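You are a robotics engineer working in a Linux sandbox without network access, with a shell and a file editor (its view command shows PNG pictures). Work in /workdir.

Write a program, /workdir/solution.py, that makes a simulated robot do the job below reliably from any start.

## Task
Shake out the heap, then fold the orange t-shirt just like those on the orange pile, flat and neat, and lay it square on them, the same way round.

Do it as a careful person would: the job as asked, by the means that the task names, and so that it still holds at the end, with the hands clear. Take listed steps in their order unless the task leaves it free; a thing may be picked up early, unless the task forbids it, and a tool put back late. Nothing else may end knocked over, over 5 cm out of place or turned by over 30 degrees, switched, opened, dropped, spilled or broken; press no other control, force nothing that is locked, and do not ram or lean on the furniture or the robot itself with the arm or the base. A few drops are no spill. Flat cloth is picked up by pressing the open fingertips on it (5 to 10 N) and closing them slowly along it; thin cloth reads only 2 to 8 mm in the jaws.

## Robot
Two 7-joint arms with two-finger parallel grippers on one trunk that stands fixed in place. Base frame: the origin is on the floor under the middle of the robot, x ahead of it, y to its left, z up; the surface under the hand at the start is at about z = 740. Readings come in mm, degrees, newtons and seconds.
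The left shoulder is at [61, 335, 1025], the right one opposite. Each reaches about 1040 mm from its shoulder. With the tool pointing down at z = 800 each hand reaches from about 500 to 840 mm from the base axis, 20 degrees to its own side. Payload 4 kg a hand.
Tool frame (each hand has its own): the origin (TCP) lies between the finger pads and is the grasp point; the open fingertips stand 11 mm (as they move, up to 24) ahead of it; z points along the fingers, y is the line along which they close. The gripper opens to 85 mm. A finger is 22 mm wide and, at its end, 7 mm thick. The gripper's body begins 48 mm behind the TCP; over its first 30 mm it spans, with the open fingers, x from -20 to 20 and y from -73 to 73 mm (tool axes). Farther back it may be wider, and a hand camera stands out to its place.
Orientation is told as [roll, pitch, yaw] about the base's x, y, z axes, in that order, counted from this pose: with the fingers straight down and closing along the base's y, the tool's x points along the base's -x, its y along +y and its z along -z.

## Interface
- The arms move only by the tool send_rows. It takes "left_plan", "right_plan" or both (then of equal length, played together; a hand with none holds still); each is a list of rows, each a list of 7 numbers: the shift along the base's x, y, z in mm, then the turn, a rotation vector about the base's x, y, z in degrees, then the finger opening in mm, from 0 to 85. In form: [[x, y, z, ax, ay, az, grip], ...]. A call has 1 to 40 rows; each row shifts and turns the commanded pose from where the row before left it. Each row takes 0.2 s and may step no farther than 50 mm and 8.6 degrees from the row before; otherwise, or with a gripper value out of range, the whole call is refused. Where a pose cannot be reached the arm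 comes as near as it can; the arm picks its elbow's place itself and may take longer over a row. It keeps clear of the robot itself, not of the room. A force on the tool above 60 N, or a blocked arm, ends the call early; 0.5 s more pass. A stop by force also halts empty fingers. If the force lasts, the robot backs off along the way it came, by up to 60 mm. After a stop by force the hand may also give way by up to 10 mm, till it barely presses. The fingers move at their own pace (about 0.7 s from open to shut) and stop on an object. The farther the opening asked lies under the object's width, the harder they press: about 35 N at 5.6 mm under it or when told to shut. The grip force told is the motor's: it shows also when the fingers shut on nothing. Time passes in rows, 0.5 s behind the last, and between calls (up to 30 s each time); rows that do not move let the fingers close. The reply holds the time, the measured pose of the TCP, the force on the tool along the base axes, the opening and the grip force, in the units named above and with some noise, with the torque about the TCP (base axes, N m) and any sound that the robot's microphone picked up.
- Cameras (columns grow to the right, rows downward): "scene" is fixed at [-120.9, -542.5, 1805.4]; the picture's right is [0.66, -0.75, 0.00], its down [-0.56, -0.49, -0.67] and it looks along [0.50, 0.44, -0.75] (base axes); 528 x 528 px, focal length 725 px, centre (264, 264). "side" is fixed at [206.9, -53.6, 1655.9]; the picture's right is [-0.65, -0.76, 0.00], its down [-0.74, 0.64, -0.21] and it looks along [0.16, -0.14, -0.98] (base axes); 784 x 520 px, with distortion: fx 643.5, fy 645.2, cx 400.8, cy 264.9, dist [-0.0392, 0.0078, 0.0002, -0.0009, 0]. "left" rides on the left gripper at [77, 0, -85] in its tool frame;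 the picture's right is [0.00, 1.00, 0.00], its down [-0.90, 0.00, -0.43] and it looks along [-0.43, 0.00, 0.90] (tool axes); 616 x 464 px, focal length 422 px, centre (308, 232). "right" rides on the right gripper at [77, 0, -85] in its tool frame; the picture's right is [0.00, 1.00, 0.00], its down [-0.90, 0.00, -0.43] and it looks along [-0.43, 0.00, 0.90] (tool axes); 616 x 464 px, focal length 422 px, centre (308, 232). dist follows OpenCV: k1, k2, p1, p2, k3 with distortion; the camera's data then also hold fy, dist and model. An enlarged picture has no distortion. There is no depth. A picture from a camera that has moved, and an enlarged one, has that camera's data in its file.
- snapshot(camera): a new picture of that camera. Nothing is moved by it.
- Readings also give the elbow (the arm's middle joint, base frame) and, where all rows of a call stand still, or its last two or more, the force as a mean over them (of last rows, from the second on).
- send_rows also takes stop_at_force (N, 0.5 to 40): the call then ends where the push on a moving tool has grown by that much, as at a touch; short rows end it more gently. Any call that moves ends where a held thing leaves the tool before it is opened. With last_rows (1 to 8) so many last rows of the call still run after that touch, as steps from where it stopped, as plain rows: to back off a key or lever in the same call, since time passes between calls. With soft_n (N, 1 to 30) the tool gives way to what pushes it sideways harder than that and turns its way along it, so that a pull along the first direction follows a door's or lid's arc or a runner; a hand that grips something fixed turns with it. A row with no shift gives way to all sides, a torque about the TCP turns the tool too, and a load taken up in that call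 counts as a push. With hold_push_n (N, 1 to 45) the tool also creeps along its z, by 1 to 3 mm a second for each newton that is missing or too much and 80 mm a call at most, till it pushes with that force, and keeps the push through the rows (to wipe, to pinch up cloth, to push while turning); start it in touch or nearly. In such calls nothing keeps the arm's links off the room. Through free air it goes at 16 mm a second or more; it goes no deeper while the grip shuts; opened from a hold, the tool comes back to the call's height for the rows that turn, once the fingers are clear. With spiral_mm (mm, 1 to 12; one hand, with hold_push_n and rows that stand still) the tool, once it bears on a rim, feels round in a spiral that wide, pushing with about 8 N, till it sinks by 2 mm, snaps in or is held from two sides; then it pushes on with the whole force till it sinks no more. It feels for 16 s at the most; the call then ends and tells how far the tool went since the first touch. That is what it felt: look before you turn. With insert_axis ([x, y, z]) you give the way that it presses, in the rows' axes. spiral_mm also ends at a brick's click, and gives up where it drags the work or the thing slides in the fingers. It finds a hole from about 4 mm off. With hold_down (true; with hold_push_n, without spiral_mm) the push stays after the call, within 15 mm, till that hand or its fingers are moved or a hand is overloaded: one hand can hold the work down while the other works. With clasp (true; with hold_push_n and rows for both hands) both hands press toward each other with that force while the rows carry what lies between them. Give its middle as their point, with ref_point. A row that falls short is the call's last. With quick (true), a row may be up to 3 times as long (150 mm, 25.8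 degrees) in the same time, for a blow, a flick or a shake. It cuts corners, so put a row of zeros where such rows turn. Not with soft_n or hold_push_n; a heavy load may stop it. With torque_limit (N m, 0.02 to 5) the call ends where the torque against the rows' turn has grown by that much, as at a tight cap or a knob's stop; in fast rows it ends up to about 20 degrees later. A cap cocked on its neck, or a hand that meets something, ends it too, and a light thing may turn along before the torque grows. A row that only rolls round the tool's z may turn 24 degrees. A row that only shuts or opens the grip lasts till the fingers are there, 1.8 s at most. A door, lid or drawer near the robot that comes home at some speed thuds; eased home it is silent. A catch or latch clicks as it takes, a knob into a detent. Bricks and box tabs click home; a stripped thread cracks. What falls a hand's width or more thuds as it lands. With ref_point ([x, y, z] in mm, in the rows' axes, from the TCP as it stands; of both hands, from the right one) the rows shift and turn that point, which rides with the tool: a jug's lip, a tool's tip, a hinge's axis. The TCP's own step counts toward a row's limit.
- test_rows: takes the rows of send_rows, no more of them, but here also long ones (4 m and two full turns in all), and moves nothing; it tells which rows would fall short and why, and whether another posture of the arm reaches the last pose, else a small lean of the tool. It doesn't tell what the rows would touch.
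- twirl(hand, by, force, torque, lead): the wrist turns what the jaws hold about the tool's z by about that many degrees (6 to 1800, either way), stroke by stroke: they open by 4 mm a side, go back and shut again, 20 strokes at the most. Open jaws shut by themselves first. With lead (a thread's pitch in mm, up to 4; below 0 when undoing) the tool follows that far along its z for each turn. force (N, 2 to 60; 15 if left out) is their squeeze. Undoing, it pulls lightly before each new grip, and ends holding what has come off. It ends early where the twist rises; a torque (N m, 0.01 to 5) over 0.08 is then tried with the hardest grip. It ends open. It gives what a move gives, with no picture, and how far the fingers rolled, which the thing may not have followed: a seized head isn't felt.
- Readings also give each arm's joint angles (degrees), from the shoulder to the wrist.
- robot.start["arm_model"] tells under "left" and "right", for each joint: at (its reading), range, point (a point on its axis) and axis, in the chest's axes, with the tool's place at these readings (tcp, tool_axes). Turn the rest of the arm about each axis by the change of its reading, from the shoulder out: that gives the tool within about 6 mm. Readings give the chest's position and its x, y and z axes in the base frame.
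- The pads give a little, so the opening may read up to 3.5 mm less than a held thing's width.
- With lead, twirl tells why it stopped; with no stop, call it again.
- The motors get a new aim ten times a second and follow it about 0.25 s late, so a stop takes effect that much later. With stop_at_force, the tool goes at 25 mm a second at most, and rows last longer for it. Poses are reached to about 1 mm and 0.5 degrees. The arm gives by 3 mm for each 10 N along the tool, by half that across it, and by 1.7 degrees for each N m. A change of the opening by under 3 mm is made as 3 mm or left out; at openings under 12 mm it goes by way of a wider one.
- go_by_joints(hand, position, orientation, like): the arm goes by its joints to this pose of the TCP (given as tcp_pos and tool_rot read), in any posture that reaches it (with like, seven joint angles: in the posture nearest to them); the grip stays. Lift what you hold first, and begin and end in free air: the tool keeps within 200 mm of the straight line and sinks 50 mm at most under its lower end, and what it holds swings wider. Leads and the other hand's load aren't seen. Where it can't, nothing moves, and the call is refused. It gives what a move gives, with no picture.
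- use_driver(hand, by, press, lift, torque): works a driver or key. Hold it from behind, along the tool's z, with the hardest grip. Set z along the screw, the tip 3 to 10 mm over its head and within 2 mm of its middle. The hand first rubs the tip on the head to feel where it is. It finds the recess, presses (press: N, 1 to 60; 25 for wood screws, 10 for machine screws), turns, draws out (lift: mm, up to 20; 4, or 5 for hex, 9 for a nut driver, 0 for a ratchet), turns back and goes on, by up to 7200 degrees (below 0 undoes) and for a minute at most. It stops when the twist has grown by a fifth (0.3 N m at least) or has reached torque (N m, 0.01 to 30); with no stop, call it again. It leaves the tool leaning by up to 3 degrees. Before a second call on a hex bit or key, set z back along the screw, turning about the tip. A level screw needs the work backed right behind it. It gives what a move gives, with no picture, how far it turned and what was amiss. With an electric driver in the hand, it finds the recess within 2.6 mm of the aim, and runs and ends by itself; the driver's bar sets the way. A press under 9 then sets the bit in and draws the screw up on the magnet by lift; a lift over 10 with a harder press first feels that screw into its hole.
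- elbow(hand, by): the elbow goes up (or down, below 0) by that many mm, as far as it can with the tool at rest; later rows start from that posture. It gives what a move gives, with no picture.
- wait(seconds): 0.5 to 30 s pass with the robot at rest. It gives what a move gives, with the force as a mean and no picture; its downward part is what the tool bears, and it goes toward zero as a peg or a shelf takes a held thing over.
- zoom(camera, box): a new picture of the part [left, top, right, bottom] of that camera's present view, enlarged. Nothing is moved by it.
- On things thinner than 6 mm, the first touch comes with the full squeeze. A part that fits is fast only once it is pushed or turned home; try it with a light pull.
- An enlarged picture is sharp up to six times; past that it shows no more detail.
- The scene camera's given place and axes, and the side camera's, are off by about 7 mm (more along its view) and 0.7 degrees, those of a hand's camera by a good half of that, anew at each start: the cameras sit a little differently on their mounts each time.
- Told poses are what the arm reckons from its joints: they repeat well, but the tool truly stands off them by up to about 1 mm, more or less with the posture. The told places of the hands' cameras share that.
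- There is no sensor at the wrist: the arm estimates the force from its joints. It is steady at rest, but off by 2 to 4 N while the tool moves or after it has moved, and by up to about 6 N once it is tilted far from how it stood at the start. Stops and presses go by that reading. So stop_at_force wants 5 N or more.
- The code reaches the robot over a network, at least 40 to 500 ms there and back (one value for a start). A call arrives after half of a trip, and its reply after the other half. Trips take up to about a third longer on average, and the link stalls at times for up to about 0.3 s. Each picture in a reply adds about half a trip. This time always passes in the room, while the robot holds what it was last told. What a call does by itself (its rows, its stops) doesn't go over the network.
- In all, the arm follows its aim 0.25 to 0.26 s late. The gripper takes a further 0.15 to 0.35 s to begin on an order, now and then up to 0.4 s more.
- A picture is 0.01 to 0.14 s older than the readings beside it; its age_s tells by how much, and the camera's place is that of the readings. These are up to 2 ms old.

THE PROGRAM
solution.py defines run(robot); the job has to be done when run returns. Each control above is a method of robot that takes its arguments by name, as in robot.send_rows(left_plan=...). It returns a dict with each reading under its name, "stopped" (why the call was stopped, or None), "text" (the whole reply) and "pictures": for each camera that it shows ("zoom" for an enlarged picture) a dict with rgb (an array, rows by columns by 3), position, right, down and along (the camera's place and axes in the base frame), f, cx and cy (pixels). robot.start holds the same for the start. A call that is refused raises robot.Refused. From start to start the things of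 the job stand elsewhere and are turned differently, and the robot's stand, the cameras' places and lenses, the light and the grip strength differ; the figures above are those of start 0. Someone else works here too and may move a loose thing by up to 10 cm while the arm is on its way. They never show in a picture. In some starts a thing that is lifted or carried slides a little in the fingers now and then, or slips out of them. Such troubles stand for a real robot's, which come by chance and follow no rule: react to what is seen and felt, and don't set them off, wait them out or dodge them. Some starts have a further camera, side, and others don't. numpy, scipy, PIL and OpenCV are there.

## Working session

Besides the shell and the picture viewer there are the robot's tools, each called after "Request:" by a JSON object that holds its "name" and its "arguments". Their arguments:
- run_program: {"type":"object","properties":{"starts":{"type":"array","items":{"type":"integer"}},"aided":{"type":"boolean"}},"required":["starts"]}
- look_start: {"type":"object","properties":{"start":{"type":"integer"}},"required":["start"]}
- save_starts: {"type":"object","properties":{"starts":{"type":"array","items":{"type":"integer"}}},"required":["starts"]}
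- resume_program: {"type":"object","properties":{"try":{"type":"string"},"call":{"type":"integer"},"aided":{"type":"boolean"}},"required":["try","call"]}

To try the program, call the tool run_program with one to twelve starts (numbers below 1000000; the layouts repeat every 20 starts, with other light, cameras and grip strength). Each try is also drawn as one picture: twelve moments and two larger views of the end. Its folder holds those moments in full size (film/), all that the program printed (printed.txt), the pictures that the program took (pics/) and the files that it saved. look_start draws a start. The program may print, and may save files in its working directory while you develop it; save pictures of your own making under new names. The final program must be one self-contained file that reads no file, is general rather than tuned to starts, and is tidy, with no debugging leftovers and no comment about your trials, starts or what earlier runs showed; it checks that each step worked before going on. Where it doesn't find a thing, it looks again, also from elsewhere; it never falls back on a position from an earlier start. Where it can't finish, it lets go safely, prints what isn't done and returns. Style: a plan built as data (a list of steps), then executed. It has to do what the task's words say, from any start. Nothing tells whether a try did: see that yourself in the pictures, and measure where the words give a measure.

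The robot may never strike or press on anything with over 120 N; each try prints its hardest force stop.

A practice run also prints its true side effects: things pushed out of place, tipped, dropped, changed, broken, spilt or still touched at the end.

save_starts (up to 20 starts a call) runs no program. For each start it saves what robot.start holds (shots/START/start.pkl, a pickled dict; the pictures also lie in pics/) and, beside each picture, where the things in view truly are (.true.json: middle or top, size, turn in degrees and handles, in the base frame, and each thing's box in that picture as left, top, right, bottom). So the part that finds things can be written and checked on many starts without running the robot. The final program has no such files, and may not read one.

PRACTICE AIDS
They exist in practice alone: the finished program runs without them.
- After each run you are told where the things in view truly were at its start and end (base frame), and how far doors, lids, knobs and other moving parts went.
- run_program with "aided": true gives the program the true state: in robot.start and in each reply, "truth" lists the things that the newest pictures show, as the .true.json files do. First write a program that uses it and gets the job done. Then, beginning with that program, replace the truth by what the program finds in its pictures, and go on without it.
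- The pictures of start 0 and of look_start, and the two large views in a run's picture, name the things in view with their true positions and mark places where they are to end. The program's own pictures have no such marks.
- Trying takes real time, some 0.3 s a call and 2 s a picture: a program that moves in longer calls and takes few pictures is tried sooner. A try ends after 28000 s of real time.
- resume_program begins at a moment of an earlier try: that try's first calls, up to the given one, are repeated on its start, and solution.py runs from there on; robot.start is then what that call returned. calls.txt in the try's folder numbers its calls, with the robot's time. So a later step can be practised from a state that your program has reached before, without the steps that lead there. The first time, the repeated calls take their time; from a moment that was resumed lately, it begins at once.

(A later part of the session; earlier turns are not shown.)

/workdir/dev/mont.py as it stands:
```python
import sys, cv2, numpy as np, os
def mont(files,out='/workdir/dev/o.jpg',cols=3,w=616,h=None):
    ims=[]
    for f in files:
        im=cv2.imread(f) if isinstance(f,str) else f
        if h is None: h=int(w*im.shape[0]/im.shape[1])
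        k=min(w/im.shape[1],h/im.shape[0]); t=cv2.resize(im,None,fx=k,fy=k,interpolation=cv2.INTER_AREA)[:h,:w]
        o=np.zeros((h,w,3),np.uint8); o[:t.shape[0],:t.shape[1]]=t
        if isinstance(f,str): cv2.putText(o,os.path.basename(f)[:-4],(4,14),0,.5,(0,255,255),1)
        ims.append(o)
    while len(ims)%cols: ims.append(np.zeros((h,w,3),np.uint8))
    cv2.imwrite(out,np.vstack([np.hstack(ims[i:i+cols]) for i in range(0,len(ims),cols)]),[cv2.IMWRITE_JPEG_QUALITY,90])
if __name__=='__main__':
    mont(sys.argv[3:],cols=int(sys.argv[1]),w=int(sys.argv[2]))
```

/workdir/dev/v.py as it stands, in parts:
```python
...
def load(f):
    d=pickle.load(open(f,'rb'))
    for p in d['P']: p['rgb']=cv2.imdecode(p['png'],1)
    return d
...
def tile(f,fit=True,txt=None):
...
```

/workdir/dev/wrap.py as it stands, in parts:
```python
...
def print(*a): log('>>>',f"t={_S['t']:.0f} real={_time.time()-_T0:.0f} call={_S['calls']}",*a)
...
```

View /workdir/dev/o.jpg

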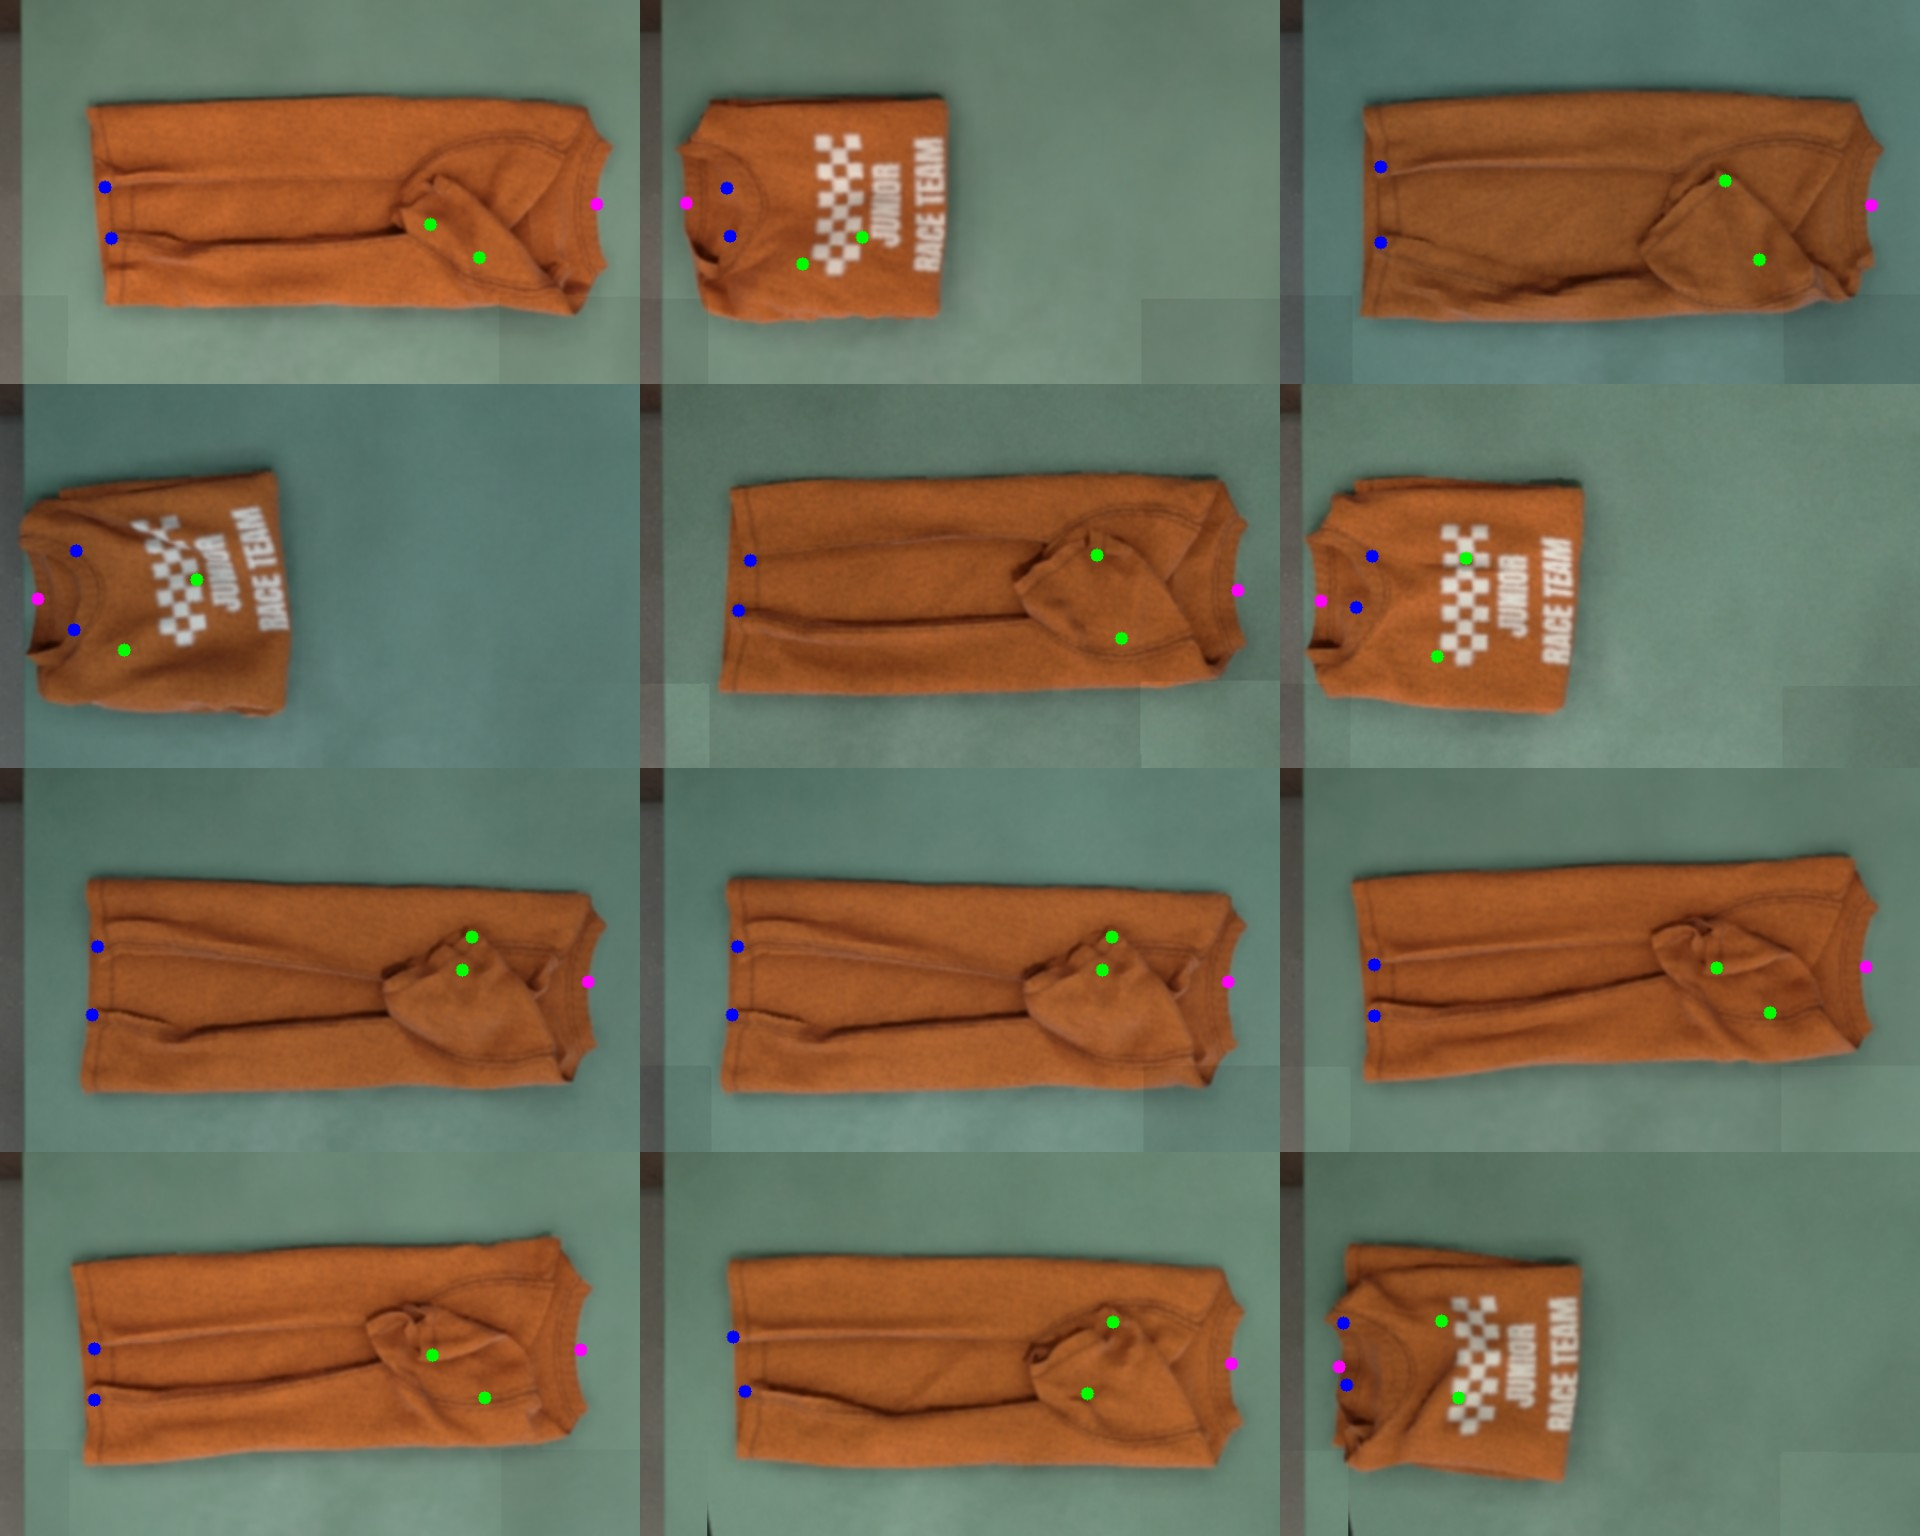

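```bash
cd /workdir; grep "^#" runs/026_start2/log.txt | awk '{n=substr($1,2)+0} n>=149' | cut -c1-330; grep TRUTH runs/026_start2/log.txt | tail -3; ls runs/026_start2/film runs/026_start2/pics | head -40; python3 -c "
import pickle;d=pickle.load(open('shots/0/start.pkl','rb'));print([j['range'] for j in d['arm_model']['left']['joints']] if 'joints' in d['arm_model']['left'] else d['arm_model']['left'])"
```

```text
#149  travel<look<fold_side t=365.2 r=1059  | l [ 435  146 1042] [  0   0 130] F[1.3, -0.8, -0.5] w84.8 j[  6  18 -27  88   8  76  16] 
#150  travel<pinch<fold_over<fold_in_half t=369.4 r=1063  | l [ 580 -317  784] [  20   14 -176] F[1.0, -0.4, -0.9] w42.5 j[ 48  73 -11  34  12  50 -56] | r [ 428 -324  786] [   0    0 -179] F[-0.1, 1.3, -1.3] w42.5 j[ -4  33  -6 120   8  27  -7] 
#151  pinch<fold_over<fold_in_half t=371.1 r=1068  | l [ 580 -318  775] [  20   14 -176] F[0.3, 0.1, 0.3] w42.5 j[ 48  73 -10  34  12  48 -57] | r [ 428 -324  771] [   0    0 -179] F[-0.5, -1.4, -0.1] w42.5 j[ -3  36  -6 121   8  24  -8] 
#152  pinch<fold_over<fold_in_half t=372.9 r=1076  | l [ 580 -300  770] [  20   14 -176] F[1.1, 0.1, -0.1] w1.6 j[ 47  71 -10  40  12  45 -56] | r [ 430 -305  768] [   0    0 -179] F[-1.1, -1.1, 9.6] w4.0 j[  0  36  -5 121   8  24 -10] 
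#153  travel<fold_over<fold_in_half t=378.8 r=1125  | l [575 149 792] [   0    0 -179] F[1.3, -1.1, 0.2] w1.6 j[ 12  48 -12  83  12  50 -29] | r [417 142 788] [   0    0 -179] F[-0.4, -1.0, 1.7] w2.0 j[ 50  53  -5  72   4  55 -54] 
#154  set_grip<let_go<fold_over<fold_in_half t=380.0 r=1135  | l [575 148 792] [   0    0 -179] F[1.6, -1.1, -0.2] w16.4 j[ 12  48 -12  83  12  50 -29] | r [417 142 788] [   0    0 -179] F[-0.5, -0.5, 1.1] w16.0 j[ 50  53  -5  72   4  55 -54] 
#155  let_go<fold_over<fold_in_half t=383.1 r=1145  | l [574 180 917] [   0    0 -179] F[1.2, -0.4, -0.2] w28.4 j[  8  38 -14  78   9  65 -24] | r [417 174 913] [   0    0 -179] F[-0.8, -0.8, -0.3] w28.1 j[ 53  49  -5  56   3  75 -55] 
#156  travel<go_home<fold_over<fold_in_half t=387.5 r=1146  | l [ 399  500 1022] [  0   0 110] F[1.4, -1.7, -0.7] w85.1 j[-48  13 -26  97   6  71  91] | r [ 401 -502 1022] [   0    0 -110] F[0.4, -1.1, 0.0] w85.1 j[-26  12   2  98  -1  70  98] 
#157  travel<look_down<look_down<look<fold_in_half t=390.1 r=1147  | l [ 430  217 1172] [  0   0 150] F[1.1, 0.1, 0.3] w85.1 j[-10  13 -38  71   9  98   4] 
#158  look_down<look_down<look<fold_in_half t=392.2 r=1148  | l [ 461  -63 1270] [   0   25 -180] F[1.9, -0.1, -0.3] w85.1 j[ 46  31 -29  29  40 108 -53] 
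#160  set_grip<look_down<look_down<look<fold_in_half t=394.0 r=1149  | l [ 461  -64 1270] [  0  25 180] F[1.8, -0.2, -1.0] w0.0 j[ 46  31 -29  30  40 108 -53] 
#162  travel<look<fold_in_half t=397.1 r=1151  | l [ 435  147 1042] [  0   0 130] F[0.6, -0.5, 0.6] w84.8 j[-10  23 -52  88  18  78   6] 
#163  travel<look_down<look_down<find_pile<stack t=398.9 r=1152  | r [ 369 -525 1022] [   0    0 -150] F[-1.0, 2.5, -2.0] w85.1 j[-25  10   8 100  -2  70  64] 
#164  look_down<look_down<find_pile<stack t=400.6 r=1153  | r [ 338 -548 1100] [  0  25 180] F[-1.9, -1.0, 0.2] w85.1 j[-36  -7  18 108 -20  64  60] 
#166  set_grip<look_down<look_down<find_pile<stack t=402.4 r=1154  | r [ 338 -548 1100] [   0   25 -180] F[-2.4, -0.7, -0.5] w0.0 j[-36  -7  18 108 -20  65  60] 
#168  travel<go_home<find_pile<stack t=406.2 r=1156  | r [ 399 -500 1022] [   0    0 -110] F[-0.7, 0.1, -2.4] w84.8 j[-28  12  -1  98   0  70  96] 
#169  travel<pinch<stack t=410.4 r=1161  | l [410 -45 786] [  0   0 176] F[1.5, -0.6, 0.3] w44.8 j[ 30  49 -28  91  28  48 -65] | r [562 -61 786] [  0   0 176] F[-1.2, 0.9, -0.3] w44.8 j[ 32  50   7  79  -7  51 -27] 
#170  pinch<stack t=412.2 r=1173  | l [410 -45 770] [  0   0 176] F[0.9, 0.3, 1.6] w44.8 j[ 31  50 -27  91  29  46 -66] | r [563 -61 770] [  0   0 176] F[-1.3, -1.7, 1.9] w44.8 j[ 32  52   7  79  -7  50 -27] 
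#171  pinch<stack t=413.9 r=1185  | l [412 -27 772] [  0   0 176] F[1.1, -2.8, 8.8] w6.8 j[ 29  49 -27  94  29  44 -65] | r [565 -41 772] [  0   0 176] F[-2.8, -4.7, 9.0] w7.2 j[ 34  53   7  76  -7  51 -28] 
#172  travel<stack t=422.6 r=1248  | l [ 482 -414 1054] [-18  38  91] F[0.7, -1.2, -1.7] w6.5 j[ 49  59 -50  34  52  57   6] | r [ 506 -578 1065] [-3  2 97] F[-1.8, 1.2, -1.4] w6.5 j[ -5  27  41  73 -19  82 -39] 
#173  travel<stack t=423.5 r=1253  | l [ 479 -440 1054] [-20  41  90] F[0.5, -1.5, -1.0] w6.5 j[ 51  60 -48  33  52  52   4] | r [ 504 -605 1065] [-3  2 98] F[-2.4, 0.8, 0.3] w6.5 j[ -9  29  41  70 -20  84 -35] 
#174  travel<stack t=427.9 r=1284  | l [ 267 -476  824] [-3 25 97] F[1.6, 0.1, 2.4] w6.5 j[ 66  74 -44  32  49  58  -8] | r [ 284 -638  826] [ 0  0 98] F[-2.2, 0.3, 1.8] w6.5 j[-29  32  35 118 -28  39   0] 
#175  set_grip<let_go<stack t=429.2 r=1292  | l [ 266 -477  822] [-3 25 97] F[0.0, 0.1, 0.9] w16.4 j[ 67  75 -44  31  49  58  -8] | r [ 283 -638  826] [ 0  0 98] F[-1.4, -0.5, 0.6] w16.7 j[-28  32  35 118 -28  39   0] 
#176  let_go<stack t=431.2 r=1301  | l [ 240 -461  877] [-3 25 97] F[0.6, -0.1, -1.2] w45.2 j[ 66  68 -46  38  51  61 -13] | r [ 262 -641  895] [ 0  0 98] F[-0.2, -0.4, -0.1] w44.8 j[-26  23  41 115 -19  49  -5] ['left hand out of reach, approached as far as the arm can: row 7 (row 7: the arm would meet the other arm; short by 1
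#177  travel<go_home<stack t=432.6 r=1302  | l [ 239 -461  883] [-3 25 97] F[0.2, -0.9, -0.7] w85.1 j[ 66  68 -46  37  50  62 -12] | r [ 262 -642  922] [ 0  0 98] F[-1.5, -2.6, -0.5] w84.8 j[-25  20  43 112 -17  54  -6] ['left hand out of reach, approached as far as the arm can: row 1 (row 1: the arm would meet the other arm; sh
#178 go_by_joints unwind<go_home<stack t=439.0 r=1304  | l [ 400  500 1022] [  0   0 110] F[1.5, -2.0, -1.7] w85.1 j[-29  12  -3  98   0  70  96] 
#179 go_by_joints unwind<go_home<stack t=444.9 r=1306  | r [ 400 -500 1022] [   0    0 -110] F[0.2, -1.6, -0.8] w84.8 j[-27  12   0  98   0  70  97] 
#180  travel<look_down<look_down<lies_on_pile t=446.8 r=1307  | r [ 369 -524 1022] [   0    0 -150] F[-2.2, -0.8, 0.4] w84.8 j[-27   9   6 101  -1  70  64] 
#181  look_down<look_down<lies_on_pile t=448.6 r=1308  | r [ 338 -549 1100] [   1   25 -180] F[-3.0, -0.9, 2.8] w84.8 j[-38  -7  16 108 -20  64  60] 
#183  set_grip<look_down<look_down<lies_on_pile t=450.5 r=1309  | r [ 338 -549 1100] [  0  25 180] F[-2.6, -0.8, 1.7] w0.0 j[-38  -7  16 108 -20  65  60] 
#185  travel<go_home<lies_on_pile t=454.0 r=1312  | r [ 400 -499 1022] [   0    0 -110] F[0.3, -2.2, 0.2] w84.8 j[-29  12  -3  98   0  70  96] 
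TRUTH 11 fold_in_half call=161 {'centre': [488.0, 44.0, 753.0], 'own_corners': [[480.0, 144.0, 753.0], [528.0, 129.0, 746.0], [434.0, 68.0, 754.0], [526.0, 41.0, 745.0]], 'neck': [486.0, 177.0, 744.0], 'lies_open': 0.28, 'top_z': 780.0, 'corners': [[388.0, -53.0, 766.0], [585.0, -73.0, 754.0], [582.0, 158.0, 755.0], [399.0, 162.0, 761.0]]}
TRUTH 12 find_pile call=167 {'centre': [488.0, 44.0, 753.0], 'own_corners': [[480.0, 144.0, 753.0], [528.0, 129.0, 746.0], [434.0, 68.0, 754.0], [526.0, 41.0, 745.0]], 'neck': [486.0, 177.0, 744.0], 'lies_open': 0.28, 'top_z': 780.0, 'corners': [[388.0, -53.0, 766.0], [585.0, -73.0, 754.0], [582.0, 158.0, 755.0], [399.0, 162.0, 761.0]]}
TRUTH 13 lies_on_pile call=184 {'centre': [339.0, -551.0, 796.0], 'own_corners': [[424.0, -536.0, 792.0], [423.0, -601.0, 788.0], [392.0, -530.0, 792.0], [352.0, -564.0, 786.0]], 'neck': [439.0, -510.0, 783.0], 'lies_open': 0.27, 'top_z': 824.0, 'corners': [[240.0, -459.0, 790.0], [256.0, -662.0, 815.0], [465.0, -625.0, 788.0], [439.0, -426.0, 796.0]]}
runs/026_start2/film:
00_0s.png
01_30s.png
02_54s.png
03_82s.png
04_109s.png
05_132s.png
06_172s.png
07_208s.png
08_266s.png
09_317s.png
10_399s.png
11_454s.png

runs/026_start2/pics:
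000_left.json
000_left.png
000_right.json
000_right.png
000_scene.json
000_scene.png
000_side.json
000_side.png
007_left.json
007_left.png
009_left.json
009_left.png
014_right.json
014_right.png
017_right.json
017_right.png
020_right.json
020_right.png
023_right.json
023_right.png
028_left.json
028_left.png
030_left.json
030_left.png
051_left.json
{'at': [8.81, 34.56, -30.93, 69.92, 17.21, 79.98, 141.61], 'range': [[-175.0, 175.0], [-126.0, 126.0], [-175.0, 175.0], [2.0, 145.0], [-175.0, 175.0], [-117.0, 117.0], [-175.0, 175.0]], 'point': [[60.0, 330.0, -128.4], [60.8, 335.3, 0.0], [179.7, 323.3, 173.3], [294.1, 300.0, 348.4], [452.0, 168.2, 313.9], [533.9, 103.6, 295.5], [533.7, 103.5, 128.0]], 'axis': [[0.0, 0.0, -1.0], [0.1532, 0.9882, 0.0], [0.5605, -0.0869, 0.8236], [0.5497, 0.7828, -0.2915], [0.7742, -0.6085, -0.1742], [0.6179, 0.7862, -0.0002], [-0.0003, 0.0, -1.0]], 'slides': [False, False, False, False, False, False, False], 'tcp': [533.7, 103.5, -14.0], 'tool_axes': [[-1.0, -0.0039, 0.0003], [-0.0039, 1.0, 0.0], [-0.0003, 0.0, -1.0]]}
```

View /workdir/runs/026_start2/film.png

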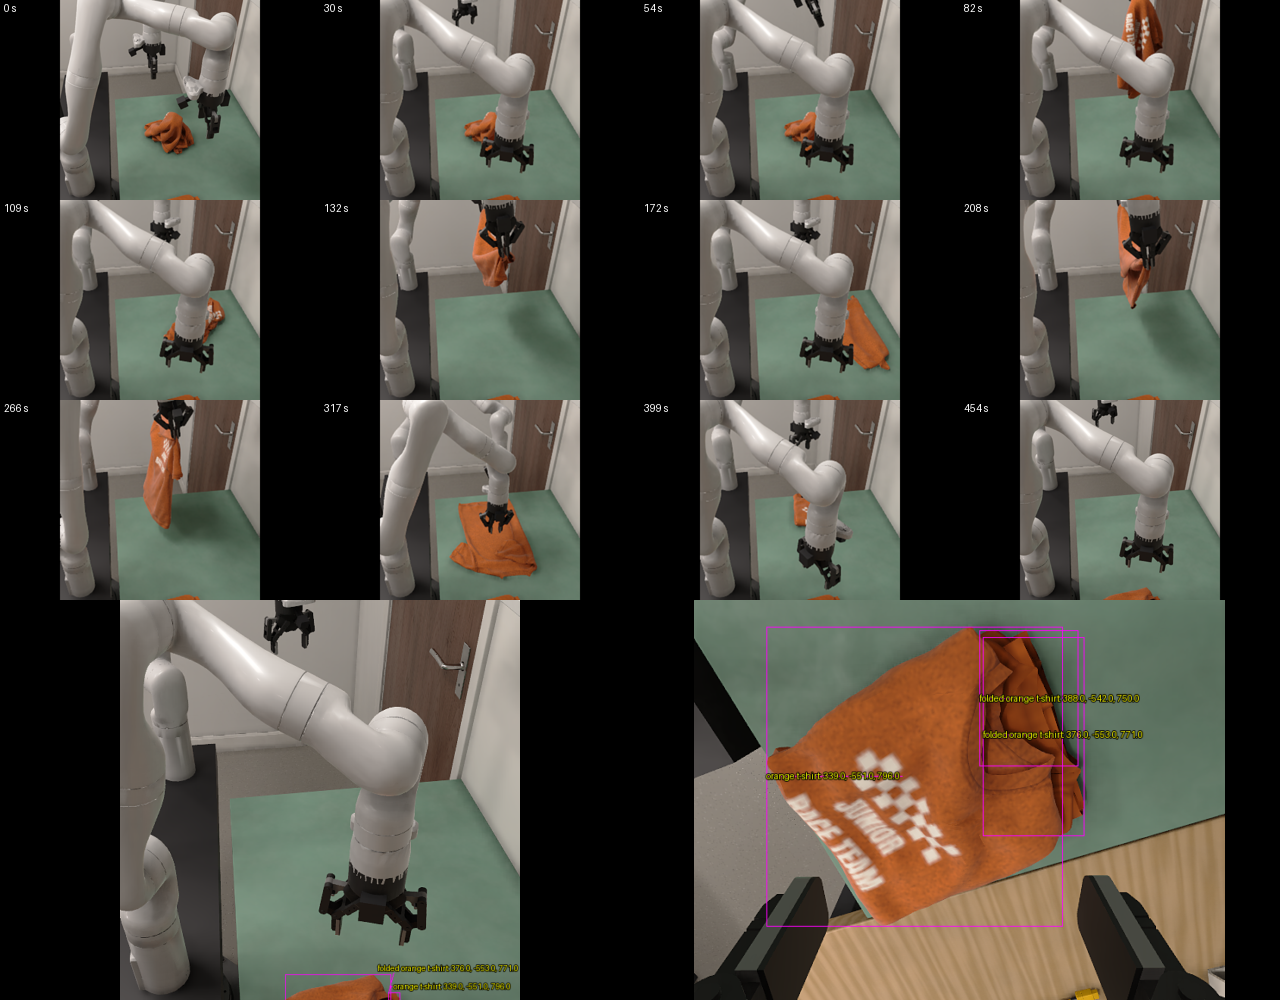

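```bash
cd /workdir; python3 - <<'E'
import sys; sys.argv=['']
exec(open('/workdir/dev/v.py').read().split("if __name__")[0])
d=load(glob.glob('runs/026_start2/L13*')[0]); print(d['truth']); print(d['pile']); print(d['est'])
T=[]
for f in [glob.glob('runs/026_start2/L12*')[0],glob.glob('runs/026_start2/L13*')[0]]+[sorted(glob.glob(f'runs/024_start{s}/L*lies*'))[-1] for s in (0,1,4)]:
    T.append(tile(f))
T.append(cv2.resize(cv2.imread('runs/026_start2/film/11_454s.png'),(640,640)))
mont(T,cols=3,w=640)
E
ls dev/*.py dev/*.md 2>/dev/null; ls runs | sed 's/_start.*//' | uniq -c | tr '\n' ' '
```

```text
{'name': 'orange t-shirt', 'centre': [339.0, -551.0, 796.0], 'corners': [[240.0, -459.0, 790.0], [256.0, -662.0, 815.0], [465.0, -625.0, 788.0], [439.0, -426.0, 796.0]], 'top_z': 824.0, 'own_corners': [[424.0, -536.0, 792.0], [423.0, -601.0, 788.0], [392.0, -530.0, 792.0], [352.0, -564.0, 786.0]], 'lies_open': 0.27, 'neck': [439.0, -510.0, 783.0]}
{'name': 'folded orange t-shirt', 'centre': [376.0, -553.0, 771.0], 'size': [215.0, 244.0, 21.0], 'yaw': -82.0, 'tilt': 0, 'foot_top_z': [761.0, 781.0]}
((array([ 371.8, -548.5]), array([1. , 0.1])), array([208.2, 230.7]))
dev/base0.py
dev/base1.py
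dev/base2.py
dev/base3.py
dev/base4.py
dev/base5.py
dev/ds.py
dev/e1.py
dev/e10.py
dev/e11.py
dev/e12.py
dev/e13.py
dev/e2.py
dev/e3.py
dev/e4.py
dev/e5.py
dev/e6.py
dev/e7.py
dev/e8.py
dev/e9.py
dev/fake.py
dev/fit2.py
dev/g.py
dev/kin.py
dev/mont.py
dev/ov.py
dev/pairs.py
dev/rect.py
dev/sol.py
dev/t.py
dev/tfit.py
dev/v.py
dev/viewlook.py
dev/wrap.py
dev/x.py
      1 002       4 003      12 004       1 005       1 006       1 007       1 008       1 009       1 010       1 011       1 012       1 013      12 014       1 015      12 016       1 017      12 018       2 019       1 020       1 021       1 022       1 023      12 024       1 025      12 026 
```

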